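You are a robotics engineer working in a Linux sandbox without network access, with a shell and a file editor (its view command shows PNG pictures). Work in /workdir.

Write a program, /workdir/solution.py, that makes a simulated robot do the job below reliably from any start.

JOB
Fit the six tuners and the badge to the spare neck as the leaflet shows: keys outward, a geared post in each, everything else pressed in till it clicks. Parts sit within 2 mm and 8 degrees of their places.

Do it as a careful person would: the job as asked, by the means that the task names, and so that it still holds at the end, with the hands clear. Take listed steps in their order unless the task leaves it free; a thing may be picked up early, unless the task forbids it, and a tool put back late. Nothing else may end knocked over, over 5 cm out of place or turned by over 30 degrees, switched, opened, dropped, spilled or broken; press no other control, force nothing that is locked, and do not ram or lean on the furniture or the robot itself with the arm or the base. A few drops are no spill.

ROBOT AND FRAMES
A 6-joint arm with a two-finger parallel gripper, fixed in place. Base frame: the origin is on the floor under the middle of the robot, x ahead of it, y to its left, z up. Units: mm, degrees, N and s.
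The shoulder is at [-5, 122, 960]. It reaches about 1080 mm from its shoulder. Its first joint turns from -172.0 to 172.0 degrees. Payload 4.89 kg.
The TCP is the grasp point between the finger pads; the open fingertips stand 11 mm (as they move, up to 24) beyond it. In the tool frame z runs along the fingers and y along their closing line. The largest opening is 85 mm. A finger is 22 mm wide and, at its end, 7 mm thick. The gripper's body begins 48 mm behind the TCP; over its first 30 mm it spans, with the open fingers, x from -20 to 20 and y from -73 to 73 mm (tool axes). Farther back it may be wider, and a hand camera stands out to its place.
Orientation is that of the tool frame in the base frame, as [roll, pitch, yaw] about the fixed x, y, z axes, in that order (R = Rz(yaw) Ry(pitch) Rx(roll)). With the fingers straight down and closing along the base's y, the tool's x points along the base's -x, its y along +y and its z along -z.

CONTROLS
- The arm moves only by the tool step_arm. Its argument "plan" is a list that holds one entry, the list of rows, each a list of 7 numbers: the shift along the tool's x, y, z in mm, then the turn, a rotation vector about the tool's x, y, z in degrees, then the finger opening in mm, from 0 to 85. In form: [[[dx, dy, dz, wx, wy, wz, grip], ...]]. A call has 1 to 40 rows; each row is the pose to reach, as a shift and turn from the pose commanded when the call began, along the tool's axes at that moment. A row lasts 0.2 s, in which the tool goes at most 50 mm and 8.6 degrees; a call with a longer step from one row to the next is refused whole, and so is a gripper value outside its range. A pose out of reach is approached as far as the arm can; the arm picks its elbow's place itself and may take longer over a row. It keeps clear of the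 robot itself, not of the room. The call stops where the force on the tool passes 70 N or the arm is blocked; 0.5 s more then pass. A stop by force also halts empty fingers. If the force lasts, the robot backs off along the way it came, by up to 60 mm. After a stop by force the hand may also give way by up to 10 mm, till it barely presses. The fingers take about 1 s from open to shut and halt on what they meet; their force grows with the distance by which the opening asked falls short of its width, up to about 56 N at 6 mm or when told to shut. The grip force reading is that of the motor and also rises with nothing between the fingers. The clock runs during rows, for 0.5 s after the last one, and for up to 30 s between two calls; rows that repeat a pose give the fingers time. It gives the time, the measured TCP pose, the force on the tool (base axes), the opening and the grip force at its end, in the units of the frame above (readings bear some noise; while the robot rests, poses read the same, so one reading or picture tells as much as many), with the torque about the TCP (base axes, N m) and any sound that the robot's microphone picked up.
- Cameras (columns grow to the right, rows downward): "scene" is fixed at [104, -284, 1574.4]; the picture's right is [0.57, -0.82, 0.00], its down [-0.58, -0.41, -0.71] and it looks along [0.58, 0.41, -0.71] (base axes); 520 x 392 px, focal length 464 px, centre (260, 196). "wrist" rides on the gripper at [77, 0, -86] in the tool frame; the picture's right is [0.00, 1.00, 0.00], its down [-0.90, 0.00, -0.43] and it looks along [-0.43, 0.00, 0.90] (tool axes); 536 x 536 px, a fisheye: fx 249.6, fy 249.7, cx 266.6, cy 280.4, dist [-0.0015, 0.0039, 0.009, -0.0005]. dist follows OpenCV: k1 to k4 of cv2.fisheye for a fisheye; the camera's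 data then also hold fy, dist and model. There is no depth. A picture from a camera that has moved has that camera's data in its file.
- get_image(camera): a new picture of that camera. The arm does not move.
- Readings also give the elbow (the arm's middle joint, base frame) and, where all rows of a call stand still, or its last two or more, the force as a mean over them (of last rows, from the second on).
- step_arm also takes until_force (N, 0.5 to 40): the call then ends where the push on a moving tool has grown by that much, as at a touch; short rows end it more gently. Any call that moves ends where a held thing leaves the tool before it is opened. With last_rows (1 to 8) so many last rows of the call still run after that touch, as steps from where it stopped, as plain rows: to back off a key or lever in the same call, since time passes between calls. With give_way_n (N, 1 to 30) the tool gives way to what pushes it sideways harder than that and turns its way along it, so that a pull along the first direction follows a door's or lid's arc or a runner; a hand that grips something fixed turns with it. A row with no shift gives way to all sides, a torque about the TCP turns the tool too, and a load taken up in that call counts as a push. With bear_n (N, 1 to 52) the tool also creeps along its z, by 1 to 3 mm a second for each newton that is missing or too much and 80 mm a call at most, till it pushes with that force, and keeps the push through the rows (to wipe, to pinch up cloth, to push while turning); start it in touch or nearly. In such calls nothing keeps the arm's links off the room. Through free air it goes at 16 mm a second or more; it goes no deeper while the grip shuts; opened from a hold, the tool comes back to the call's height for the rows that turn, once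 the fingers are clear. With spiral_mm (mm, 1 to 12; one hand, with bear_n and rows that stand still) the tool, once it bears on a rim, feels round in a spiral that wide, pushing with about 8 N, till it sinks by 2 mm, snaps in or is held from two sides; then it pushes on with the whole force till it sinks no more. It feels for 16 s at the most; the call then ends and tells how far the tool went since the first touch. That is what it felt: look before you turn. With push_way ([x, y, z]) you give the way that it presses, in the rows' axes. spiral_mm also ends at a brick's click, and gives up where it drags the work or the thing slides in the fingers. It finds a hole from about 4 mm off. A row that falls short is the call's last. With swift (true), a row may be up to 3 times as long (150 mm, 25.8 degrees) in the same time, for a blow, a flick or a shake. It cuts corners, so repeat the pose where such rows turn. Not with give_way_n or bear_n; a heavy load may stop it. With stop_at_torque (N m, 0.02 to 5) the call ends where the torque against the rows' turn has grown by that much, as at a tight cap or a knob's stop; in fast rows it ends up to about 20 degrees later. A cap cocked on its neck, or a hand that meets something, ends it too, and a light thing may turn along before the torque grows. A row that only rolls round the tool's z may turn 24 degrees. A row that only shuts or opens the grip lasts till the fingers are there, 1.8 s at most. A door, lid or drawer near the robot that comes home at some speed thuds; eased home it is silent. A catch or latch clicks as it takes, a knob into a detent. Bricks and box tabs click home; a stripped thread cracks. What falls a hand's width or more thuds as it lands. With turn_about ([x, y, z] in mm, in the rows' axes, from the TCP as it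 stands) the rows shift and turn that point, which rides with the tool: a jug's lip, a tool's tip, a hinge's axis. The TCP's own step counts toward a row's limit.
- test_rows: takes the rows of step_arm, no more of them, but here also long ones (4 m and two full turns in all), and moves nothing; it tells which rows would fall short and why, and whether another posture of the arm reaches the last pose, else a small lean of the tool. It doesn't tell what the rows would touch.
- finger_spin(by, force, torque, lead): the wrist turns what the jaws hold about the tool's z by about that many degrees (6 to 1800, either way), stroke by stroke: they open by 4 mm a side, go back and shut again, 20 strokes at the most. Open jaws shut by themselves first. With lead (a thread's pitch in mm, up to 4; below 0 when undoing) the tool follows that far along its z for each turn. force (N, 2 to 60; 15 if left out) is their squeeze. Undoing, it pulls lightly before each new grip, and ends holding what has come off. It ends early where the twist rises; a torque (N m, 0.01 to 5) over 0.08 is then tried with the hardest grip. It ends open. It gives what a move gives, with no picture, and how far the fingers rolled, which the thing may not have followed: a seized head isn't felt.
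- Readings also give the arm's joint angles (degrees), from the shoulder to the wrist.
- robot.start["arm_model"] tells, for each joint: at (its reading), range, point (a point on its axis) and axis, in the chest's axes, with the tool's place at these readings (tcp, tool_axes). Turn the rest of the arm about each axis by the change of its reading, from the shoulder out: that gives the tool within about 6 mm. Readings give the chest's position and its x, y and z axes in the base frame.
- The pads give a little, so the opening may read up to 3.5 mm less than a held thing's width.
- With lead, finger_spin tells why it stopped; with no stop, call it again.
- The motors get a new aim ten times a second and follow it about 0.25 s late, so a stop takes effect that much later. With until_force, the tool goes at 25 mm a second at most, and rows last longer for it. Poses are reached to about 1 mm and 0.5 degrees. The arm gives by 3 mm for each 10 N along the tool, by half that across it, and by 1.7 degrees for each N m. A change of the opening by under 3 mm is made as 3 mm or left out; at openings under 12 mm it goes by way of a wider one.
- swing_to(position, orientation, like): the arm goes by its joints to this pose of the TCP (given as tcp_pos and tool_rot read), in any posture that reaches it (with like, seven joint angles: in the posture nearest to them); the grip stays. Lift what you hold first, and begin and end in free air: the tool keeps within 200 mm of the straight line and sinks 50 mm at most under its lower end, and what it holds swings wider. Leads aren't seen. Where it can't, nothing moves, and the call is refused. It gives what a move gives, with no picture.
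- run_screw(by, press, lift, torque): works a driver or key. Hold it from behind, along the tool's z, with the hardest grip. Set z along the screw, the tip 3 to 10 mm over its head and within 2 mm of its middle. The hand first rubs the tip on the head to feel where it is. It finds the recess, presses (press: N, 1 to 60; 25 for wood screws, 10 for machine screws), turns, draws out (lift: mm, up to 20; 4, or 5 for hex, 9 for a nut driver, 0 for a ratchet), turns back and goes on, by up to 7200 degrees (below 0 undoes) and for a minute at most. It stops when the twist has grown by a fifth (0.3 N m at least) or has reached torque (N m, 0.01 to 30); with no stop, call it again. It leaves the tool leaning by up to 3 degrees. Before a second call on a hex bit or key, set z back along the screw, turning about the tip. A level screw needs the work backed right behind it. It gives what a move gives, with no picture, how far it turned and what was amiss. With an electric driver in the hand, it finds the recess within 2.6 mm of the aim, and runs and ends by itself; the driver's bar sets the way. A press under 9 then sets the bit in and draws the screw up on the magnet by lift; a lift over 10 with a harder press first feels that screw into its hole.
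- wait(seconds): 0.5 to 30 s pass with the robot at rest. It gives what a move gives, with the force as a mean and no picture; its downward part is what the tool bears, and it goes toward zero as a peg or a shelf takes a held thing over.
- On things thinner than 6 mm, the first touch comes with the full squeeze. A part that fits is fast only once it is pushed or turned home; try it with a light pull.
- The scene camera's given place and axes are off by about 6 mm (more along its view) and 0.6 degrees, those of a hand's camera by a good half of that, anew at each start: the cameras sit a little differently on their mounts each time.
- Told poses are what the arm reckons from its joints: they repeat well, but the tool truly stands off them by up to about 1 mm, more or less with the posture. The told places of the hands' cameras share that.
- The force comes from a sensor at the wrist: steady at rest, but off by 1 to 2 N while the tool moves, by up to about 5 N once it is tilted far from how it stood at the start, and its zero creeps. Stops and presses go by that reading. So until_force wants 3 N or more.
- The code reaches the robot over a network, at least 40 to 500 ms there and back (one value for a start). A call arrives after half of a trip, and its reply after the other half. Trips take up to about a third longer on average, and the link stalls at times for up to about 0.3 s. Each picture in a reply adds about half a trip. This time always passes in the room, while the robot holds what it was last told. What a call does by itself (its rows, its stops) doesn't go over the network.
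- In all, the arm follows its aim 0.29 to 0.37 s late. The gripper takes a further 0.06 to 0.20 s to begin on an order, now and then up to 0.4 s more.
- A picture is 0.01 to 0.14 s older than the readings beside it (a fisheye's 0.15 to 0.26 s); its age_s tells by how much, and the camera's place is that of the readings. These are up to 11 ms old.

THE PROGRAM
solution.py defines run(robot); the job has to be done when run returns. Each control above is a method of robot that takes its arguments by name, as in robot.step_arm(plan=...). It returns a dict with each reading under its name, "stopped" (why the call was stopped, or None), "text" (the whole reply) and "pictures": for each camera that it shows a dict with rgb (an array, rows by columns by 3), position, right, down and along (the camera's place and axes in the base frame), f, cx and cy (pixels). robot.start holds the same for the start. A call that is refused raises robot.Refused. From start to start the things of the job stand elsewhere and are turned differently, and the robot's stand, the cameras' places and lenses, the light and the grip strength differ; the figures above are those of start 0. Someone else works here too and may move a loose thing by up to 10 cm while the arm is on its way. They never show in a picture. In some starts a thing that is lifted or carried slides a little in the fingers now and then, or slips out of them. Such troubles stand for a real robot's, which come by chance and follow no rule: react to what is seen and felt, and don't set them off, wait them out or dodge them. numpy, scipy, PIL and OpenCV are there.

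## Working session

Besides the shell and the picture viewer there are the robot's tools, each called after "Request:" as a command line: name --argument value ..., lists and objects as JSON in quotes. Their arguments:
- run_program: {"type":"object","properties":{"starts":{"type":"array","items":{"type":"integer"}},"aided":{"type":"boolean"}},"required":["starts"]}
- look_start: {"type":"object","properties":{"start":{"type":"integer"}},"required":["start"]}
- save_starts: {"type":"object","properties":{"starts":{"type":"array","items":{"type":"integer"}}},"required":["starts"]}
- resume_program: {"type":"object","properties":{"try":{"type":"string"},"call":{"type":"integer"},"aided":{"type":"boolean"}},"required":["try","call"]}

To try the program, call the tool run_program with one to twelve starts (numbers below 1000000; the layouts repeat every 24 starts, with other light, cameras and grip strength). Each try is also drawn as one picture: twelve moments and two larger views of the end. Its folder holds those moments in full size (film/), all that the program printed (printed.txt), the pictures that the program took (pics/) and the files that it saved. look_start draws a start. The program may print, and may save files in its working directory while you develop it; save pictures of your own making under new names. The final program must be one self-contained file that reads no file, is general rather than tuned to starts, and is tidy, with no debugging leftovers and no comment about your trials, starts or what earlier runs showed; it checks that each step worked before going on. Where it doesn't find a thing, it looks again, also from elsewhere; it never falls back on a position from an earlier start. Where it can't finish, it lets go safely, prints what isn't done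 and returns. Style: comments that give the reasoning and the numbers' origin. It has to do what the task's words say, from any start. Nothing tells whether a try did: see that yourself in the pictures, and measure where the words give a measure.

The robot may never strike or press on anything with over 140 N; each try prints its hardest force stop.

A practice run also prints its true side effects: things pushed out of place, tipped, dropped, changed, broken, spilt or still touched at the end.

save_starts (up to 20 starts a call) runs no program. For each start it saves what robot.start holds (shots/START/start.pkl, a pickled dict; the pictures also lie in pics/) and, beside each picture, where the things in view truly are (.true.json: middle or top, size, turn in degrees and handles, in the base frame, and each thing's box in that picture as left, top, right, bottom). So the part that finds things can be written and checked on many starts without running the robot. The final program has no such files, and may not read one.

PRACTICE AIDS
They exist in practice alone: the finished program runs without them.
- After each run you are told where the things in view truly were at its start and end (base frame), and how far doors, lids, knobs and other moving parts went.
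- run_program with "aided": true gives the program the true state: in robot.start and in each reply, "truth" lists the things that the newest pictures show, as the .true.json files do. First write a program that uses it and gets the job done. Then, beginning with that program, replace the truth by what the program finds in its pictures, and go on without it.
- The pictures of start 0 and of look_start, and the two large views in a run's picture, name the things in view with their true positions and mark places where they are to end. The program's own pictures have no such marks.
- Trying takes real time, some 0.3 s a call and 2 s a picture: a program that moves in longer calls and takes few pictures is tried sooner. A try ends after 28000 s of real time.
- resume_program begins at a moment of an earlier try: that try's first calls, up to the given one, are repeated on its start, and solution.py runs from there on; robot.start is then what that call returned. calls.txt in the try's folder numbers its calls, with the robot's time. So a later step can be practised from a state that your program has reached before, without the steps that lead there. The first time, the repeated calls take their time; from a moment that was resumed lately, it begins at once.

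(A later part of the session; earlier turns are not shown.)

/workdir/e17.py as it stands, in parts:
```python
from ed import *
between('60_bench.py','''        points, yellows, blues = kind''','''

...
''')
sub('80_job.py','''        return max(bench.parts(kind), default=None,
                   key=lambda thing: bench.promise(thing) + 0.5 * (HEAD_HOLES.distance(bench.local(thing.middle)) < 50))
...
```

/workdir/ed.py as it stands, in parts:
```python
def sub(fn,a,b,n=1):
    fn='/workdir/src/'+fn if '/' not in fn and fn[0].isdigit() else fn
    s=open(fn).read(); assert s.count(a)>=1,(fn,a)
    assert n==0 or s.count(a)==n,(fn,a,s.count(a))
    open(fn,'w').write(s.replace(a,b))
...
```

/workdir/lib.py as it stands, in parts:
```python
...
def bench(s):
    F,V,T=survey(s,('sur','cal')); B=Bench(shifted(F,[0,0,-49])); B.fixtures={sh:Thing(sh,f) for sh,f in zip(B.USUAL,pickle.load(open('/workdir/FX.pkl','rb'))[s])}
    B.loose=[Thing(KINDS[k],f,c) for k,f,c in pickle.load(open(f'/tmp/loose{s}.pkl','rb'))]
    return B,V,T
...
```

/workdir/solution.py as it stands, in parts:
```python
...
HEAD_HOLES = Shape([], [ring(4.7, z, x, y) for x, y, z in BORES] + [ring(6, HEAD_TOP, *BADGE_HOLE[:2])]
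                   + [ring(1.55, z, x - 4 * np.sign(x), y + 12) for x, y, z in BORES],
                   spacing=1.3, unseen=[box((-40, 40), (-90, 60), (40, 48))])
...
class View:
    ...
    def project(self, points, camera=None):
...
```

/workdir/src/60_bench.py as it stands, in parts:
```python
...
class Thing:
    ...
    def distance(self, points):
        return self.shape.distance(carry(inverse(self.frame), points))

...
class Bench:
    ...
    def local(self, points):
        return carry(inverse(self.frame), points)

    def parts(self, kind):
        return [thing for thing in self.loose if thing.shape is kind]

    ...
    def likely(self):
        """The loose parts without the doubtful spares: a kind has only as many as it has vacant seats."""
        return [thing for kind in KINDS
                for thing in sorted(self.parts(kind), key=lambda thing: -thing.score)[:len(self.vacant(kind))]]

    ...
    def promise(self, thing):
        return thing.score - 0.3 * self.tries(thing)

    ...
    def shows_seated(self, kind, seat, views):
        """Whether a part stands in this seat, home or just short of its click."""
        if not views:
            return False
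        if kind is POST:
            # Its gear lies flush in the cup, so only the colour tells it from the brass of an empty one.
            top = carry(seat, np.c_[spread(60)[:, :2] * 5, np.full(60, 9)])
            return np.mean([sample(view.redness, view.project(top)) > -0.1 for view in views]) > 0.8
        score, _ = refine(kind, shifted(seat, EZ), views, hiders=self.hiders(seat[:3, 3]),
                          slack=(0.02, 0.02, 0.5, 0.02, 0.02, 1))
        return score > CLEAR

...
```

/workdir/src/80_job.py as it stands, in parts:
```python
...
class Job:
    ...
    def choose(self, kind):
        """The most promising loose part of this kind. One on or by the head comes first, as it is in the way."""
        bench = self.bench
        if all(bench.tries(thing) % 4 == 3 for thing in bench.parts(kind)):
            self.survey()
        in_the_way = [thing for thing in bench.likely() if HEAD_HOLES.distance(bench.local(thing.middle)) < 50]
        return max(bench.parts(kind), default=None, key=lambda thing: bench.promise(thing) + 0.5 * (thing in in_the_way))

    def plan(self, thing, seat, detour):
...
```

```bash
cd /workdir; cat > e18.py <<'E'
from ed import *
sub('80_job.py','''        in_the_way = [thing for thing in bench.likely() if HEAD_HOLES.distance(bench.local(thing.middle)) < 50]
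        return max(bench.parts(kind), default=None, key=lambda thing: bench.promise(thing) + 0.5 * (thing in in_the_way))
''','''        urgent = [thing for thing in bench.likely() if HEAD_HOLES.distance(bench.local(thing.middle)) < 50]
        return max(bench.parts(kind), default=None, key=lambda thing: bench.promise(thing) + 0.5 * (thing in urgent))
''')
sub('60_bench.py','''            # Its gear lies flush in the cup, so only the colour tells it from the brass of an empty one.
''','''            # Its gear lies flush in the cup, so only the redness tells it (over -0.1) from bare brass (under -0.25).
''')
sub('60_bench.py','view.project(top)) > -0.1 for','view.project(top)) > -0.17 for')
E
python e18.py; awk 'length>120{print FILENAME": "FNR": "length}' src/*.py; grep -n "found" runs/030_start201/dev.log | cut -c1-520; cat src/*.py dev.py > solution.py; python -c "import solution" && rm -f dev.log; cp -r src /workdir/src_031
```

```text
3:1020   found <tr [-95.4 469.2  12.1] tilt 49 key -25 s0.57> <tr [-229.9  -86.6   10. ] tilt 22 key -54 s0.56> <tr [-73.3   4.8  11.8] tilt 47 key -91 s0.50> 
4:1020   found <ba [-52.4 108.3   8.3] tilt 47 key -19 s0.61> <ba [-195.8   73.5   23. ] tilt 3 key -176 s0.56> <ba [-63.2 212.4  12.6] tilt 48 key 3 s0.48> 
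5:1020   found <po [-238.2 -177.6   23.7] tilt 1 key 90 s0.68> <po [ -58.6 -275.3   23.1] tilt 1 key 90 s0.56> <po [62.  35.6 22.6] tilt 1 key 90 s0.48> <po [-109.   -55.6   23.4] tilt 0 key 90 s0.46> <po [ 231.4 -214.1   21.1] tilt 1 key 90 s0.45> <po [ 182.5 -192.1   21.4] tilt 2 key 90 s0.43> <po [-30.5 100.4  23.2] tilt 0 key 90 s0.22> 
6:1020   found <ca [  57.4 -193.    22.7] tilt 0 key 90 s0.73> <ca [ -71.7 -197.6   23. ] tilt 0 key 90 s0.72> <ca [-114.7 -199.1   23.2] tilt 0 key 90 s0.71> <ca [-157.4 -201.    22.9] tilt 0 key 90 s0.69> <ca [  14.5 -194.5   23. ] tilt 0 key 90 s0.68> <ca [ -28.6 -196.    22.8] tilt 0 key 90 s0.63> 
7:1020   found <ba [-86.  295.1   6.4] tilt 0 key 90 s0.65> 
187:3136    found <ba [-67.7 214.9   6.6] tilt 0 key 90 s0.56> {'thorough': True}
```

Request:
run_program --starts '[203,204,206,207,210,212,213,214,215,216,217,218]' --aided true

```text
start 203: the program ran to its end; ended at 1332 s after 499 calls; force stops 0; side effects: none; picture: runs/031_start203/film.png
truly, at the start (base frame, mm): geared post middle [719.0, 149.0, 762.0], turned -101.0 degrees; geared post middle [584.0, 221.0, 762.0], turned -28.0 degrees; geared post middle [768.0, -48.0, 762.0], turned -168.0 degrees; geared post middle [731.0, 322.0, 762.0], turned -170.0 degrees; geared post middle [591.0, 174.0, 762.0], turned -162.0 degrees; geared post middle [414.0, 186.0, 762.0], turned -36.0 degrees; treble tuner middle [608.0, 612.0, 752.0], turned -69.0 degrees; treble tuner middle [527.0, 422.0, 762.0], turned -90.0 degrees; treble tuner middle [454.0, 255.0, 750.0], turned -2.0 degrees; bass tuner middle [504.0, 660.0, 750.0], turned -41.0 degrees; bass tuner middle [593.0, 480.0, 752.0], turned -125.0 degrees; bass tuner middle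 [493.0, 372.0, 762.0], turned -90.0 degrees; tuner cap middle [509.0, 5.0, 763.0], turned -87.0 degrees; tuner cap middle [552.0, 7.0, 763.0], turned -87.0 degrees; tuner cap middle [595.0, 9.0, 763.0], turned -87.0 degrees; tuner cap middle [638.0, 11.0, 763.0], turned -87.0 degrees
truly, at the end (base frame, mm): treble tuner middle [704.0, 246.0, 792.0], turned -91.0 degrees; treble tuner middle [704.0, 291.0, 792.0], turned -90.0 degrees; treble tuner middle [704.0, 203.0, 792.0], turned -88.0 degrees; bass tuner middle [626.0, 290.0, 792.0], turned -89.0 degrees; bass tuner middle [626.0, 246.0, 792.0], turned -88.0 degrees; bass tuner middle [626.0, 203.0, 792.0], turned -90.0 degrees; tuner cap middle [687.0, 294.0, 803.0], turned -98.0 degrees; tuner cap middle [643.0, 250.0, 803.0], turned -117.0 degrees; tuner cap middle [643.0, 294.0, 803.0], turned -120.0 degrees; tuner cap middle [643.0, 206.0, 803.0], turned -149.0 degrees; tuner cap middle [687.0, 206.0, 803.0], turned -117.0 degrees; tuner cap middle [687.0, 250.0, 803.0], turned -89.0 degrees; pearl badge middle [665.0, 167.0, 789.0], turned -74.0 degrees; badge holder middle [510.0, 190.0, 747.0], turned -90.0 degrees; tuner holder middle [510.0, 450.0, 750.0], turned -90.0 degrees; gear holder middle [615.0, 34.0, 760.0], turned -87.0 degrees
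All parts are fitted.

start 204: the program ran to its end; ended at 2070 s after 639 calls; force stops 0; side effects: none; picture: runs/031_start204/film.png
truly, at the start (base frame, mm): geared post middle [585.0, -313.0, 762.0], turned -177.0 degrees; geared post middle [633.0, -187.0, 762.0], turned -12.0 degrees; geared post middle [462.0, -385.0, 762.0], turned 137.0 degrees; geared post middle [591.0, -239.0, 762.0], turned 97.0 degrees; geared post middle [728.0, -549.0, 762.0], turned -28.0 degrees; geared post middle [392.0, -497.0, 762.0], turned -39.0 degrees; treble tuner middle [607.0, -431.0, 752.0], turned -161.0 degrees; treble tuner middle [741.0, -216.0, 762.0], turned -135.0 degrees; treble tuner middle [900.0, -189.0, 752.0], turned -13.0 degrees; bass tuner middle [1008.0, -19.0, 750.0], turned -174.0 degrees; bass tuner middle [798.0, -457.0, 752.0], turned -58.0 degrees; bass tuner middle [682.0, -227.0, 762.0], turned -135.0 degrees; tuner cap middle [446.0, -476.0, 763.0], turned -131.0 degrees; tuner cap middle [479.0, -504.0, 763.0], turned -131.0 degrees; tuner cap middle [511.0, -532.0, 763.0], turned -131.0 degrees; tuner cap middle [544.0, -560.0, 763.0], turned -131.0 degrees
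truly, at the end (base frame, mm): treble tuner middle [743.0, -465.0, 792.0], turned -135.0 degrees; treble tuner middle [712.0, -496.0, 792.0], turned -134.0 degrees; treble tuner middle [774.0, -433.0, 792.0], turned -133.0 degrees; bass tuner middle [688.0, -410.0, 792.0], turned -134.0 degrees; bass tuner middle [657.0, -441.0, 792.0], turned -136.0 degrees; bass tuner middle [719.0, -379.0, 792.0], turned -135.0 degrees; tuner cap middle [702.0, -419.0, 803.0], turned -175.0 degrees; tuner cap middle [733.0, -388.0, 803.0], turned -164.0 degrees; tuner cap middle [764.0, -419.0, 803.0], turned -164.0 degrees; tuner cap middle [671.0, -450.0, 803.0], turned -163.0 degrees; tuner cap middle [702.0, -482.0, 803.0], turned -163.0 degrees; tuner cap middle [733.0, -450.0, 803.0], turned -133.0 degrees; pearl badge middle [659.0, -494.0, 789.0], turned 74.0 degrees; badge holder middle [566.0, -368.0, 747.0], turned -135.0 degrees; tuner holder middle [750.0, -184.0, 750.0], turned -135.0 degrees; gear holder middle [543.0, -527.0, 760.0], turned -131.0 degrees
Setback: the treble tuner is not in the fingers as it should be.
Setback: the treble tuner is not in the fingers as it should be.
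All parts are fitted.

start 206: the program ran to its end; ended at 1406 s after 516 calls; force stops 0; side effects: none; picture: runs/031_start206/film.png
truly, at the start (base frame, mm): geared post middle [598.0, 124.0, 762.0], turned -173.0 degrees; geared post middle [818.0, -12.0, 762.0], turned -110.0 degrees; geared post middle [648.0, -11.0, 762.0], turned 100.0 degrees; geared post middle [512.0, -9.0, 762.0], turned 33.0 degrees; geared post middle [936.0, 106.0, 762.0], turned -148.0 degrees; geared post middle [533.0, -126.0, 762.0], turned 54.0 degrees; treble tuner middle [710.0, 433.0, 752.0], turned -80.0 degrees; treble tuner middle [530.0, 490.0, 750.0], turned 2.0 degrees; treble tuner middle [632.0, 180.0, 762.0], turned -90.0 degrees; bass tuner middle [612.0, 535.0, 752.0], turned -157.0 degrees; bass tuner middle [598.0, 330.0, 762.0], turned -90.0 degrees; bass tuner middle [704.0, 146.0, 750.0], turned 1.0 degrees; tuner cap middle [616.0, -115.0, 763.0], turned -90.0 degrees; tuner cap middle [659.0, -115.0, 763.0], turned -90.0 degrees; tuner cap middle [702.0, -116.0, 763.0], turned -90.0 degrees; tuner cap middle [745.0, -116.0, 763.0], turned -90.0 degrees
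truly, at the end (base frame, mm): treble tuner middle [804.0, 97.0, 792.0], turned -90.0 degrees; treble tuner middle [804.0, 141.0, 792.0], turned -90.0 degrees; bass tuner middle [726.0, 140.0, 792.0], turned -89.0 degrees; bass tuner middle [726.0, 96.0, 792.0], turned -90.0 degrees; bass tuner middle [726.0, 52.0, 792.0], turned -88.0 degrees; tuner cap middle [743.0, 56.0, 803.0], turned -121.0 degrees; tuner cap middle [743.0, 100.0, 803.0], turned -105.0 degrees; tuner cap middle [787.0, 144.0, 803.0], turned -105.0 degrees; tuner cap middle [787.0, 100.0, 803.0], turned -120.0 degrees; tuner cap middle [743.0, 144.0, 803.0], turned -121.0 degrees; pearl badge middle [765.0, 17.0, 789.0], turned -117.0 degrees; badge holder middle [610.0, 40.0, 747.0], turned -90.0 degrees; tuner holder middle [615.0, 309.0, 750.0], turned -90.0 degrees; gear holder middle [723.0, -91.0, 760.0], turned -90.0 degrees; leaflet middle [1063.0, 204.0, 873.0], turned -92.0 degrees
All parts are fitted.

start 207: the program ran to its end; ended at 1657 s after 630 calls; force stops 0; side effects: none; picture: runs/031_start207/film.png
truly, at the start (base frame, mm): geared post middle [821.0, -271.0, 745.0], turned -105.0 degrees; geared post middle [485.0, -215.0, 762.0], turned 138.0 degrees; geared post middle [399.0, -263.0, 762.0], turned 143.0 degrees; geared post middle [668.0, -592.0, 762.0], turned 148.0 degrees; geared post middle [731.0, -179.0, 762.0], turned 2.0 degrees; geared post middle [499.0, -313.0, 766.0], turned 43.0 degrees; treble tuner middle [828.0, 50.0, 762.0], turned -129.0 degrees; treble tuner middle [970.0, 110.0, 752.0], turned -100.0 degrees; treble tuner middle [765.0, -367.0, 752.0], turned 102.0 degrees; bass tuner middle [770.0, 33.0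, 762.0], turned -129.0 degrees; bass tuner middle [855.0, -84.0, 752.0], turned 58.0 degrees; bass tuner middle [640.0, -266.0, 752.0], turned -21.0 degrees; tuner cap middle [428.0, -353.0, 763.0], turned -128.0 degrees; tuner cap middle [461.0, -379.0, 763.0], turned -128.0 degrees; tuner cap middle [495.0, -406.0, 763.0], turned -128.0 degrees; tuner cap middle [529.0, -432.0, 763.0], turned -128.0 degrees
truly, at the end (base frame, mm): treble tuner middle [712.0, -354.0, 792.0], turned -136.0 degrees; treble tuner middle [743.0, -323.0, 792.0], turned -135.0 degrees; treble tuner middle [774.0, -292.0, 792.0], turned -135.0 degrees; bass tuner middle [688.0, -268.0, 792.0], turned -135.0 degrees; bass tuner middle [719.0, -237.0, 792.0], turned -134.0 degrees; bass tuner middle [657.0, -299.0, 792.0], turned -136.0 degrees; tuner cap middle [733.0, -246.0, 803.0], turned -149.0 degrees; tuner cap middle [671.0, -309.0, 803.0], turned 167.0 degrees; tuner cap middle [702.0, -278.0, 803.0], turned -149.0 degrees; tuner cap middle [733.0, -309.0, 803.0], turned -163.0 degrees; tuner cap middle [764.0, -278.0, 803.0], turned -133.0 degrees; tuner cap middle [702.0, -340.0, 803.0], turned -103.0 degrees; pearl badge middle [659.0, -352.0, 789.0], turned -52.0 degrees; badge holder middle [566.0, -226.0, 747.0], turned -135.0 degrees; tuner holder middle [738.0, -33.0, 750.0], turned -129.0 degrees; gear holder middle [527.0, -400.0, 760.0], turned -128.0 degrees
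Setback: the post is not in the fingers as it should be.
Setback: the post is no longer where it was.
Setback: the post is not in the fingers as it should be.
All parts are fitted.

start 210: the program ran to its end; ended at 1643 s after 592 calls; force stops 0; side effects: none; picture: runs/031_start210/film.png
truly, at the start (base frame, mm): geared post middle [743.0, -356.0, 762.0], turned 40.0 degrees; geared post middle [481.0, -223.0, 762.0], turned 68.0 degrees; geared post middle [559.0, -293.0, 762.0], turned 135.0 degrees; geared post middle [771.0, -321.0, 762.0], turned 128.0 degrees; geared post middle [520.0, -542.0, 762.0], turned 42.0 degrees; geared post middle [701.0, -335.0, 762.0], turned -130.0 degrees; treble tuner middle [817.0, -59.0, 752.0], turned -22.0 degrees; treble tuner middle [537.0, -98.0, 750.0], turned 53.0 degrees; treble tuner middle [791.0, -228.0, 750.0], turned -145.0 degrees; bass tuner middle [704.0, -151.0, 750.0], turned -35.0 degrees; bass tuner middle [668.0, 88.0, 752.0], turned 130.0 degrees; bass tuner middle [610.0, -214.0, 750.0], turned -45.0 degrees; tuner cap middle [407.0, -304.0, 763.0], turned -135.0 degrees; tuner cap middle [437.0, -334.0, 763.0], turned -135.0 degrees; tuner cap middle [468.0, -364.0, 763.0], turned -135.0 degrees; tuner cap middle [498.0, -395.0, 763.0], turned -135.0 degrees
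truly, at the end (base frame, mm): treble tuner middle [707.0, -288.0, 792.0], turned -136.0 degrees; treble tuner middle [739.0, -257.0, 792.0], turned -135.0 degrees; bass tuner middle [621.0, -264.0, 792.0], turned -133.0 degrees; bass tuner middle [683.0, -202.0, 792.0], turned -133.0 degrees; bass tuner middle [652.0, -233.0, 792.0], turned -134.0 degrees; tuner cap middle [698.0, -273.0, 803.0], turned -151.0 degrees; tuner cap middle [729.0, -242.0, 803.0], turned -151.0 degrees; tuner cap middle [636.0, -273.0, 803.0], turned -165.0 degrees; tuner cap middle [667.0, -242.0, 803.0], turned -165.0 degrees; tuner cap middle [698.0, -211.0, 803.0], turned -151.0 degrees; pearl badge middle [624.0, -317.0, 789.0], turned 54.0 degrees; badge holder middle [530.0, -191.0, 747.0], turned -135.0 degrees; tuner holder middle [714.0, -7.0, 750.0], turned -135.0 degrees; gear holder middle [500.0, -362.0, 760.0], turned -135.0 degrees; leaflet middle [957.0, -365.0, 873.0], turned -133.0 degrees
Setback: the post is not in the fingers as it should be.
All parts are fitted.

start 212: the program ran to its end; ended at 3183 s after 960 calls; force stops 0; side effects: none; picture: runs/031_start212/film.png
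truly, at the start (base frame, mm): geared post middle [791.0, 62.0, 762.0], turned 68.0 degrees; geared post middle [828.0, 174.0, 762.0], turned -170.0 degrees; geared post middle [899.0, -9.0, 762.0], turned 112.0 degrees; geared post middle [565.0, 214.0, 762.0], turned -31.0 degrees; geared post middle [911.0, 46.0, 762.0], turned -55.0 degrees; geared post middle [586.0, 59.0, 762.0], turned 80.0 degrees; treble tuner middle [627.0, 522.0, 762.0], turned -90.0 degrees; treble tuner middle [627.0, 372.0, 762.0], turned -90.0 degrees; treble tuner middle [704.0, 372.0, 752.0], turned 16.0 degrees; bass tuner middle [651.0, 606.0, 752.0], turned -178.0 degrees; bass tuner middle [521.0, 234.0, 750.0], turned -4.0 degrees; bass tuner middle [532.0, 1.0, 750.0], turned -102.0 degrees; tuner cap middle [610.0, -47.0, 763.0], turned -89.0 degrees; tuner cap middle [653.0, -46.0, 763.0], turned -89.0 degrees; tuner cap middle [696.0, -45.0, 763.0], turned -89.0 degrees; tuner cap middle [739.0, -44.0, 763.0], turned -89.0 degrees
truly, at the end (base frame, mm): treble tuner middle [804.0, 240.0, 792.0], turned -90.0 degrees; treble tuner middle [804.0, 152.0, 792.0], turned -90.0 degrees; treble tuner middle [804.0, 196.0, 792.0], turned -91.0 degrees; bass tuner middle [726.0, 241.0, 792.0], turned -91.0 degrees; bass tuner middle [726.0, 152.0, 792.0], turned -89.0 degrees; bass tuner middle [726.0, 196.0, 792.0], turned -88.0 degrees; tuner cap middle [743.0, 244.0, 803.0], turned -120.0 degrees; tuner cap middle [743.0, 156.0, 803.0], turned -150.0 degrees; tuner cap middle [743.0, 200.0, 803.0], turned -120.0 degrees; tuner cap middle [787.0, 244.0, 803.0], turned -104.0 degrees; tuner cap middle [787.0, 200.0, 803.0], turned -119.0 degrees; tuner cap middle [787.0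, 156.0, 803.0], turned -44.0 degrees; pearl badge middle [765.0, 117.0, 789.0], turned 103.0 degrees; badge holder middle [610.0, 140.0, 747.0], turned -90.0 degrees; tuner holder middle [610.0, 400.0, 750.0], turned -90.0 degrees; gear holder middle [718.0, -20.0, 760.0], turned -89.0 degrees
Setback: the treble tuner is not in the fingers as it should be.
Setback: the bass tuner is not in the fingers as it should be.
Setback: the bass tuner is not in its seat.
Setback: there is no bass tuner where one was expected.
Setback: there is no bass tuner where one was expected.
Setback: there is no bass tuner where one was expected.
Setback: the bass tuner is not in the fingers as it should be.
Setback: the post is not in the fingers as it should be.
Setback: there is no post where one was expected.
Setback: there is no post where one was expected.
Setback: the badge is not in the fingers as it should be.
All parts are fitted.

start 213: the program ran to its end; ended at 1359 s after 507 calls; force stops 0; side effects: none; picture: runs/031_start213/film.png
truly, at the start (base frame, mm): geared post middle [770.0, 162.0, 762.0], turned 14.0 degrees; geared post middle [457.0, 164.0, 762.0], turned 64.0 degrees; geared post middle [619.0, 81.0, 762.0], turned 113.0 degrees; geared post middle [937.0, -105.0, 762.0], turned 24.0 degrees; geared post middle [826.0, 64.0, 762.0], turned 159.0 degrees; geared post middle [785.0, 59.0, 762.0], turned -44.0 degrees; treble tuner middle [600.0, 581.0, 752.0], turned -17.0 degrees; treble tuner middle [577.0, 272.0, 762.0], turned -90.0 degrees; treble tuner middle [477.0, 67.0, 750.0], turned 167.0 degrees; bass tuner middle [463.0, 427.0, 752.0], turned 179.0 degrees; bass tuner middle [635.0, 173.0, 752.0], turned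 172.0 degrees; bass tuner middle [643.0, 16.0, 750.0], turned 3.0 degrees; tuner cap middle [537.0, -114.0, 763.0], turned -95.0 degrees; tuner cap middle [580.0, -118.0, 763.0], turned -95.0 degrees; tuner cap middle [623.0, -122.0, 763.0], turned -95.0 degrees; tuner cap middle [665.0, -126.0, 763.0], turned -95.0 degrees
truly, at the end (base frame, mm): treble tuner middle [754.0, 96.0, 792.0], turned -91.0 degrees; treble tuner middle [754.0, 141.0, 792.0], turned -90.0 degrees; bass tuner middle [676.0, 140.0, 792.0], turned -90.0 degrees; bass tuner middle [676.0, 96.0, 792.0], turned -89.0 degrees; bass tuner middle [676.0, 53.0, 792.0], turned -90.0 degrees; tuner cap middle [693.0, 144.0, 803.0], turned -123.0 degrees; tuner cap middle [693.0, 56.0, 803.0], turned -143.0 degrees; tuner cap middle [693.0, 100.0, 803.0], turned -122.0 degrees; tuner cap middle [737.0, 144.0, 803.0], turned -92.0 degrees; tuner cap middle [737.0, 100.0, 803.0], turned -112.0 degrees; pearl badge middle [715.0, 17.0, 789.0], turned 2.0 degrees; badge holder middle [560.0, 40.0, 747.0], turned -90.0 degrees; tuner holder middle [560.0, 300.0, 750.0], turned -90.0 degrees; gear holder middle [646.0, -100.0, 760.0], turned -95.0 degrees; leaflet middle [995.0, 157.0, 873.0], turned -92.0 degrees
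Setback: there is no clear way.
All parts are fitted.

start 214: the program ran to its end; ended at 1530 s after 544 calls; force stops 0; side effects: none; picture: runs/031_start214/film.png
truly, at the start (base frame, mm): geared post middle [637.0, 263.0, 762.0], turned -80.0 degrees; geared post middle [582.0, 77.0, 762.0], turned -148.0 degrees; geared post middle [744.0, 137.0, 762.0], turned -80.0 degrees; geared post middle [632.0, 145.0, 762.0], turned 166.0 degrees; geared post middle [563.0, -1.0, 762.0], turned -147.0 degrees; geared post middle [713.0, 210.0, 762.0], turned -137.0 degrees; treble tuner middle [654.0, 680.0, 750.0], turned 87.0 degrees; treble tuner middle [772.0, 605.0, 752.0], turned 32.0 degrees; treble tuner middle [685.0, 331.0, 762.0], turned -90.0 degrees; bass tuner middle [559.0, 476.0, 752.0], turned 170.0 degrees; bass tuner middle [652.0, 482.0, 762.0], turned -90.0 degrees; bass tuner middle [651.0, 382.0, 762.0], turned -90.0 degrees; tuner cap middle [628.0, 19.0, 763.0], turned -91.0 degrees; tuner cap middle [671.0, 19.0, 763.0], turned -91.0 degrees; tuner cap middle [714.0, 18.0, 763.0], turned -91.0 degrees; tuner cap middle [757.0, 18.0, 763.0], turned -91.0 degrees
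truly, at the end (base frame, mm): treble tuner middle [854.0, 247.0, 792.0], turned -88.0 degrees; treble tuner middle [854.0, 290.0, 792.0], turned -91.0 degrees; treble tuner middle [854.0, 203.0, 792.0], turned -90.0 degrees; bass tuner middle [776.0, 291.0, 792.0], turned -91.0 degrees; bass tuner middle [776.0, 203.0, 792.0], turned -90.0 degrees; bass tuner middle [776.0, 247.0, 792.0], turned -90.0 degrees; tuner cap middle [837.0, 250.0, 803.0], turned -90.0 degrees; tuner cap middle [837.0, 206.0, 803.0], turned -107.0 degrees; tuner cap middle [837.0, 294.0, 803.0], turned -106.0 degrees; tuner cap middle [793.0, 250.0, 803.0], turned -108.0 degrees; tuner cap middle [793.0, 206.0, 803.0], turned -136.0 degrees; tuner cap middle [793.0, 294.0, 803.0], turned -105.0 degrees; pearl badge middle [815.0, 167.0, 789.0], turned -149.0 degrees; badge holder middle [661.0, 190.0, 747.0], turned -90.0 degrees; tuner holder middle [669.0, 460.0, 750.0], turned -90.0 degrees; gear holder middle [736.0, 42.0, 760.0], turned -91.0 degrees
All parts are fitted.

start 215: the program ran to its end; ended at 1495 s after 545 calls; force stops 0; side effects: none; picture: runs/031_start215/film.png
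truly, at the start (base frame, mm): geared post middle [618.0, 40.0, 762.0], turned 42.0 degrees; geared post middle [708.0, -161.0, 762.0], turned 71.0 degrees; geared post middle [583.0, 19.0, 762.0], turned -95.0 degrees; geared post middle [492.0, -53.0, 762.0], turned 60.0 degrees; geared post middle [794.0, 104.0, 762.0], turned 87.0 degrees; geared post middle [552.0, 147.0, 762.0], turned 157.0 degrees; treble tuner middle [574.0, 626.0, 750.0], turned -21.0 degrees; treble tuner middle [639.0, 163.0, 750.0], turned 92.0 degrees; treble tuner middle [655.0, 483.0, 750.0], turned 117.0 degrees; bass tuner middle [659.0, 379.0, 752.0], turned 91.0 degrees; bass tuner middle [464.0, 345.0, 750.0], turned -37.0 degrees; bass tuner middle [468.0, 115.0, 750.0], turned -33.0 degrees; tuner cap middle [541.0, -79.0, 763.0], turned -95.0 degrees; tuner cap middle [584.0, -83.0, 763.0], turned -95.0 degrees; tuner cap middle [627.0, -87.0, 763.0], turned -95.0 degrees; tuner cap middle [670.0, -91.0, 763.0], turned -95.0 degrees
truly, at the end (base frame, mm): treble tuner middle [754.0, 191.0, 792.0], turned -90.0 degrees; treble tuner middle [754.0, 103.0, 792.0], turned -87.0 degrees; treble tuner middle [754.0, 146.0, 792.0], turned -91.0 degrees; bass tuner middle [676.0, 190.0, 792.0], turned -90.0 degrees; bass tuner middle [676.0, 103.0, 792.0], turned -91.0 degrees; bass tuner middle [676.0, 146.0, 792.0], turned -89.0 degrees; tuner cap middle [737.0, 106.0, 803.0], turned -92.0 degrees; tuner cap middle [737.0, 150.0, 803.0], turned -92.0 degrees; tuner cap middle [737.0, 194.0, 803.0], turned -93.0 degrees; tuner cap middle [693.0, 106.0, 803.0], turned -123.0 degrees; tuner cap middle [693.0, 150.0, 803.0], turned -123.0 degrees; tuner cap middle [693.0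, 194.0, 803.0], turned -121.0 degrees; pearl badge middle [715.0, 67.0, 789.0], turned 82.0 degrees; badge holder middle [560.0, 90.0, 747.0], turned -90.0 degrees; tuner holder middle [560.0, 350.0, 750.0], turned -90.0 degrees; gear holder middle [650.0, -65.0, 760.0], turned -95.0 degrees
All parts are fitted.

start 216: the program ran to its end; ended at 1408 s after 505 calls; force stops 0; side effects: none; picture: runs/031_start216/film.png
truly, at the start (base frame, mm): geared post middle [572.0, -16.0, 762.0], turned -177.0 degrees; geared post middle [776.0, -184.0, 762.0], turned -78.0 degrees; geared post middle [628.0, 111.0, 762.0], turned -118.0 degrees; geared post middle [806.0, 229.0, 762.0], turned -117.0 degrees; geared post middle [812.0, -224.0, 762.0], turned 165.0 degrees; geared post middle [850.0, -43.0, 762.0], turned 156.0 degrees; treble tuner middle [649.0, 482.0, 752.0], turned -72.0 degrees; treble tuner middle [695.0, 368.0, 752.0], turned 150.0 degrees; treble tuner middle [523.0, 82.0, 750.0], turned 44.0 degrees; bass tuner middle [593.0, 372.0, 762.0], turned -90.0 degrees; bass tuner middle [700.0, 478.0, 752.0], turned 176.0 degrees; bass tuner middle [526.0, 308.0, 750.0], turned -4.0 degrees; tuner cap middle [603.0, -127.0, 763.0], turned -90.0 degrees; tuner cap middle [646.0, -127.0, 763.0], turned -90.0 degrees; tuner cap middle [689.0, -127.0, 763.0], turned -90.0 degrees; tuner cap middle [732.0, -127.0, 763.0], turned -90.0 degrees
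truly, at the end (base frame, mm): treble tuner middle [804.0, 52.0, 792.0], turned -91.0 degrees; treble tuner middle [804.0, 141.0, 792.0], turned -90.0 degrees; treble tuner middle [804.0, 96.0, 792.0], turned -91.0 degrees; bass tuner middle [726.0, 97.0, 792.0], turned -90.0 degrees; bass tuner middle [726.0, 140.0, 792.0], turned -88.0 degrees; bass tuner middle [726.0, 52.0, 792.0], turned -89.0 degrees; tuner cap middle [787.0, 56.0, 803.0], turned -105.0 degrees; tuner cap middle [743.0, 56.0, 803.0], turned -105.0 degrees; tuner cap middle [787.0, 144.0, 803.0], turned -106.0 degrees; tuner cap middle [743.0, 100.0, 803.0], turned -106.0 degrees; tuner cap middle [787.0, 100.0, 803.0], turned -105.0 degrees; tuner cap middle [743.0, 144.0, 803.0], turned -105.0 degrees; pearl badge middle [765.0, 17.0, 789.0], turned 78.0 degrees; badge holder middle [610.0, 40.0, 747.0], turned -90.0 degrees; tuner holder middle [610.0, 300.0, 750.0], turned -90.0 degrees; gear holder middle [710.0, -103.0, 760.0], turned -90.0 degrees
All parts are fitted.

start 217: the program ran to its end; ended at 3013 s after 1218 calls; force stops 0; side effects: none; picture: runs/031_start217/film.png
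truly, at the start (base frame, mm): geared post middle [553.0, 138.0, 762.0], turned 73.0 degrees; geared post middle [475.0, 118.0, 762.0], turned 153.0 degrees; geared post middle [613.0, 191.0, 762.0], turned 156.0 degrees; geared post middle [636.0, 263.0, 762.0], turned -114.0 degrees; geared post middle [664.0, 175.0, 762.0], turned -77.0 degrees; geared post middle [791.0, 298.0, 762.0], turned -113.0 degrees; treble tuner middle [608.0, 651.0, 750.0], turned 90.0 degrees; treble tuner middle [660.0, 364.0, 749.0], turned -99.0 degrees; treble tuner middle [466.0, 399.0, 750.0], turned -174.0 degrees; bass tuner middle [607.0, 722.0, 752.0], turned 130.0 degrees; bass tuner middle [665.0, 547.0, 750.0], turned 77.0 degrees; bass tuner middle [665.0, 458.0, 752.0], turned 39.0 degrees; tuner cap middle [555.0, 5.0, 763.0], turned -92.0 degrees; tuner cap middle [598.0, 3.0, 763.0], turned -92.0 degrees; tuner cap middle [641.0, 1.0, 763.0], turned -92.0 degrees; tuner cap middle [684.0, 0.0, 763.0], turned -92.0 degrees
truly, at the end (base frame, mm): geared post middle [693.0, 294.0, 781.0], turned 157.0 degrees; treble tuner middle [754.0, 246.0, 792.0], turned -90.0 degrees; treble tuner middle [754.0, 202.0, 792.0], turned -91.0 degrees; treble tuner middle [754.0, 290.0, 792.0], turned -90.0 degrees; bass tuner middle [676.0, 290.0, 792.0], turned -89.0 degrees; bass tuner middle [676.0, 202.0, 792.0], turned -89.0 degrees; bass tuner middle [676.0, 246.0, 792.0], turned -89.0 degrees; tuner cap middle [737.0, 206.0, 803.0], turned -108.0 degrees; tuner cap middle [693.0, 206.0, 804.0], turned -110.0 degrees; tuner cap middle [712.0, 249.0, 800.0], turned 20.0 degrees; tuner cap middle [737.0, 294.0, 803.0], turned -107.0 degrees; tuner cap middle [693.0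, 250.0, 803.0], turned -107.0 degrees; tuner cap middle [737.0, 250.0, 803.0], turned -107.0 degrees; pearl badge middle [497.0, 74.0, 747.0], turned -178.0 degrees; leaflet middle [969.0, 297.0, 873.0], turned -99.0 degrees; gear holder middle [664.0, 25.0, 760.0], turned -92.0 degrees
Setback: the cap is not in the fingers as it should be.
Setback: the cap is no longer where it was.
Setback: the cap is not in its seat.
Setback: there is no cap where one was expected.
Setback: there is no cap where one was expected.
Setback: the cap is not in the fingers as it should be.
Setback: the cap is not in the fingers as it should be.
Setback: the cap is not in the fingers as it should be.
Setback: no loose cap is to be seen.
Setback: no loose cap is to be seen.
Setback: there is no cap where one was expected.
Setback: no loose cap is to be seen.
Setback: there is no cap where one was expected.
Setback: no loose cap is to be seen.
Setback: no loose cap is to be seen.
Setback: no loose cap is to be seen.
Setback: there is no cap where one was expected.
Setback: there is no cap where one was expected.
Setback: there is no cap where one was expected.
Setback: no loose cap is to be seen.
Setback: no loose cap is to be seen.
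Setback: no loose cap is to be seen.
Setback: no loose cap is to be seen.
Setback: no loose cap is to be seen.
Setback: no loose cap is to be seen.
Setback: no loose cap is to be seen.
Setback: no loose cap is to be seen.
Setback: no loose cap is to be seen.
Setback: no loose cap is to be seen.
Stopping: a cap could not be fitted. Not fitted: 1 x cap, 1 x badge.
Setback: there is no clear way.
Setback: there is no clear way.
Setback: there is no clear way.
Setback: there is no clear way.

start 218: the program ran to its end; ended at 1355 s after 521 calls; force stops 0; side effects: none; picture: runs/031_start218/film.png
truly, at the start (base frame, mm): geared post middle [525.0, -55.0, 762.0], turned 105.0 degrees; geared post middle [846.0, 105.0, 762.0], turned -56.0 degrees; geared post middle [685.0, 124.0, 762.0], turned -10.0 degrees; geared post middle [838.0, 255.0, 762.0], turned 134.0 degrees; geared post middle [832.0, -192.0, 762.0], turned -39.0 degrees; geared post middle [606.0, 32.0, 762.0], turned -95.0 degrees; treble tuner middle [692.0, 368.0, 750.0], turned 76.0 degrees; treble tuner middle [608.0, 543.0, 752.0], turned 133.0 degrees; treble tuner middle [529.0, 54.0, 750.0], turned 18.0 degrees; bass tuner middle [572.0, 401.0, 762.0], turned -90.0 degrees; bass tuner middle [676.0, 463.0, 752.0], turned 170.0 degrees; bass tuner middle [553.0, 122.0, 750.0], turned 5.0 degrees; tuner cap middle [576.0, -83.0, 763.0], turned -94.0 degrees; tuner cap middle [619.0, -86.0, 763.0], turned -94.0 degrees; tuner cap middle [662.0, -89.0, 763.0], turned -94.0 degrees; tuner cap middle [705.0, -92.0, 763.0], turned -94.0 degrees
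truly, at the end (base frame, mm): treble tuner middle [804.0, 146.0, 792.0], turned -91.0 degrees; treble tuner middle [804.0, 190.0, 792.0], turned -91.0 degrees; bass tuner middle [726.0, 190.0, 792.0], turned -89.0 degrees; bass tuner middle [726.0, 147.0, 792.0], turned -90.0 degrees; bass tuner middle [726.0, 103.0, 792.0], turned -90.0 degrees; tuner cap middle [743.0, 150.0, 803.0], turned -137.0 degrees; tuner cap middle [743.0, 194.0, 803.0], turned -108.0 degrees; tuner cap middle [787.0, 194.0, 803.0], turned -110.0 degrees; tuner cap middle [787.0, 150.0, 803.0], turned -111.0 degrees; pearl badge middle [765.0, 67.0, 789.0], turned 16.0 degrees; badge holder middle [610.0, 90.0, 747.0], turned -90.0 degrees; tuner holder middle [589.0, 329.0, 750.0], turned -90.0 degrees; gear holder middle [685.0, -66.0, 760.0], turned -94.0 degrees; leaflet middle [1023.0, 236.0, 873.0], turned -98.0 degrees
All parts are fitted.
```

```bash
cd /workdir; ls; wc -l src/*.py; ls runs | tail -20; cat lv.py; cat lib.py
```

```text
D.pkl
D2.pkl
FX.pkl
FX_old.pkl
H.pkl
MF.pkl
__pycache__
cal0.py
det
dev.py
dev_drop.py
dev_pop.py
dev_rec.py
dev_slip.py
dev_survey.py
dev_x.py
e1.py
e10.py
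e11.py
e12.py
e13.py
e14.py
e15.py
e16.py
e17.py
e18.py
e2.py
e3.py
e4.py
e5.py
e6.py
e7.py
e8.py
e9.py
ed.py
exp0.py
fit0.py
fit1.py
fit2.py
geo.py
ins.py
lg.py
lib.py
lv.py
mkcal.py
mkdet.py
mount0a.npy
mount0b.npy
pics
runs
shots
solution.py
src
src_029
src_030
src_031
start0
t_a.py
t_all.py
t_b.py
t_c.py
t_col.py
t_d.py
t_drop.py
t_e.py
t_f.py
t_fix.py
t_g.py
t_h.py
t_i.py
t_j.py
t_k.py
t_l.py
t_m.py
t_mem.py
t_n.py
t_neck.py
t_o.py
t_p.py
t_parts.py
t_plan.py
t_q.py
t_s.py
t_x.py
tr.py
v
     7 src/00_header.py
   107 src/10_base.py
   189 src/20_shapes.py
   110 src/25_things.py
   105 src/30_view.py
   141 src/40_matching.py
   155 src/50_arm.py
    62 src/55_neck.py
   299 src/60_bench.py
   474 src/70_planning.py
   219 src/75_worker.py
   261 src/80_job.py
  2129 total
030_start204
030_start205
030_start206
030_start207
030_start208
030_start209
030_start210
030_start211
031_start203
031_start204
031_start206
031_start207
031_start210
031_start212
031_start213
031_start214
031_start215
031_start216
031_start217
031_start218
import sys,re
r=sys.argv[1]; a=int(sys.argv[2]); b=int(sys.argv[3]); pat=sys.argv[4] if len(sys.argv)>4 else None
L=open(f'runs/{r}/dev.log').read().splitlines()
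for i,l in enumerate(L):
    if a<=i<b and (pat is None or re.search(pat,l)):
        l=re.sub(r' +',' ',l).replace("the force on the tool changed by as much as w","touch").replace("it sank and bears again, or is held from two","sank").replace("'until_force'","uf").replace("'bear_n'","bear").replace("'spiral_mm'","sp").replace(' tuner','').replace('[ ','[').replace(' ]',']').replace(' []','').replace("Setback(","(")
        print(i,l.strip().split(' ',1)[-1][:250])
import glob,pickle,time,json,sys
for _f in sorted(glob.glob('/workdir/src/*.py')): exec(compile(open(_f).read(),_f,'exec'))
np.set_printoptions(precision=1,suppress=True,linewidth=170)
def mont(ims,fn,nc):
    ims=list(ims)
    while len(ims)%nc: ims.append(ims[0]*0)
    cv2.imwrite(fn,np.ascontiguousarray(np.vstack([np.hstack(ims[i:i+nc]) for i in range(0,len(ims),nc)])[...,::-1]))
def label(im,t):
    im=np.ascontiguousarray(im); cv2.putText(im,str(t),(4,16),0,.5,(0,0,0),3); cv2.putText(im,str(t),(4,16),0,.5,(255,255,255),1); return im
def plane(v,F,a,b,res,grid=None):
    """picture on the xy plane of frame F; columns: a range along x, rows: b range along y"""
    G=lattice(np.arange(*b,res),np.arange(*a,res),[0])[:,[1,0,2]].reshape(len(np.arange(*b,res)),-1,3)
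    im=sample(v.rgb,v.project(carry(F,G)))
    if grid:
        for x in np.arange(np.ceil(a[0]/grid)*grid,a[1],grid): im[::3,int((x-a[0])/res)]=(0,255,0) if x==0 else 255
        for y in np.arange(np.ceil(b[0]/grid)*grid,b[1],grid): im[int((y-b[0])/res),::3]=(0,255,0) if y==0 else 255
    return im
def survey(s,kinds=('sur','cal','high')):
    M,F,fn=pickle.load(open('/workdir/MF.pkl','rb'))[s]; L=pickle.load(open('/workdir/'+fn,'rb'))
    tr={}
    for x in L:
        for t in x[4] or []: tr[(t['name'],tuple(np.round(np.array(t['centre'])/6)))]=t
    T=[]
    for t in tr.values():
        if not any(u['name']==t['name'] and np.linalg.norm(np.subtract(u['centre'],t['centre']))<5 for u in T): T.append(t)
    return F,[View(p,T_@M,T_,w) for n,p,T_,w,_ in L if n in kinds],T
def mosaic(V,F,a,b,z,res,grid=None,power=6):
    G=lattice(np.arange(*b,res),np.arange(*a,res),[z])[:,[1,0,2]].reshape(len(np.arange(*b,res)),-1,3); X=carry(F,G); S=0;W=1e-30
    for v in V:
        uv=v.project(X); w=sample(v.usable,uv)*(100/np.linalg.norm(X-v.eye,axis=2))**power; S=S+w[...,None]*sample(v.rgb,uv); W=W+w
    im=np.uint8(255*(S/W[...,None]/255)**.7)
    if grid:
        for x in np.arange(np.ceil(a[0]/grid)*grid,a[1],grid): im[::4,int((x-a[0])/res)]=(0,255,0) if x==0 else 255
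        for y in np.arange(np.ceil(b[0]/grid)*grid,b[1],grid): im[int((y-b[0])/res),::4]=(0,255,0) if y==0 else 255
    return im
def crop(v,X,mm=45,sz=240,things=(),gamma=.7):
    uv=v.project(X); h=mm*250/np.linalg.norm(v.eye-X); k=sz/(2*h)
    im=cv2.warpAffine(np.uint8(255*(v.rgb/255)**gamma),np.array([[k,0,sz/2-k*uv[0]],[0,k,sz/2-k*uv[1]]]),(sz,sz),flags=cv2.INTER_CUBIC)
    for t in things:
        for q in (v.project(carry(t.frame,t.shape.outline(carry(inverse(t.frame),v.eye))[0]))-uv)*k+sz/2: cv2.circle(im,(int(round(q[0])),int(round(q[1]))),0,(0,255,255),-1)
    return im
def bench(s):
    F,V,T=survey(s,('sur','cal')); B=Bench(shifted(F,[0,0,-49])); B.fixtures={sh:Thing(sh,f) for sh,f in zip(B.USUAL,pickle.load(open('/workdir/FX.pkl','rb'))[s])}
    B.loose=[Thing(KINDS[k],f,c) for k,f,c in pickle.load(open(f'/tmp/loose{s}.pkl','rb'))]
    return B,V,T
class Lazy:
    def __init__(s,D): s.D=D; s.c={}
    def __len__(s): return len(s.D['pics'])
    def __getitem__(s,i):
        if isinstance(i,slice): return [s[k] for k in range(*i.indices(len(s)))]
        if i not in s.c:
            p,T,w,_=s.D['pics'][i]; p=dict(p,rgb=cv2.imread(f"{s.D['dir']}/w{i:03d}.png")[...,::-1]); s.c[i]=View(p,T@s.D['mount'],T,w)
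        return s.c[i]
def load(run):
    D=pickle.load(open(glob.glob(f'/workdir/runs/{run}/dev.pkl')[0],'rb')); D['V']=Lazy(D); D['dir']=glob.glob(f'/workdir/runs/{run}')[0]; return D
def heldpics(D,sel=None,sz=200,over=True):
    ims=[]
    for i,k,a,b in D['held']:
        if sel is None or sel(i,KINDS[k]):
            v=D['V'][i]; t=Thing(KINDS[k],v.tool@b); ims.append(label(crop(v,t.middle,32 if k<3 else 22,sz,[t] if over else []),i))
    return ims
def bench_of(D):
    B=Bench(D['neck']); B.fixtures={list(B.USUAL)[k]:Thing(list(B.USUAL)[k],f) for k,f in D['fixtures']}; return B
def show(B,x):
    f=inverse(B.frame)@x.frame
    return f"<{x.shape.name} {carry(f,x.shape.middle)} tilt {angle(f[:3,2],EZ):.0f} key {np.degrees(np.arctan2(f[1,1],f[0,1])):.0f} s{x.score:.2f}>"
class FakeRobot:
    def __init__(s,n): s.start=pickle.load(open(f'/workdir/shots/{n}/start.pkl','rb'))
def job_of(n,B):
    arm=Arm(FakeRobot(n)); J=Job(arm,B.frame); J.bench.fixtures,J.bench.loose=B.fixtures,B.loose; return J
```

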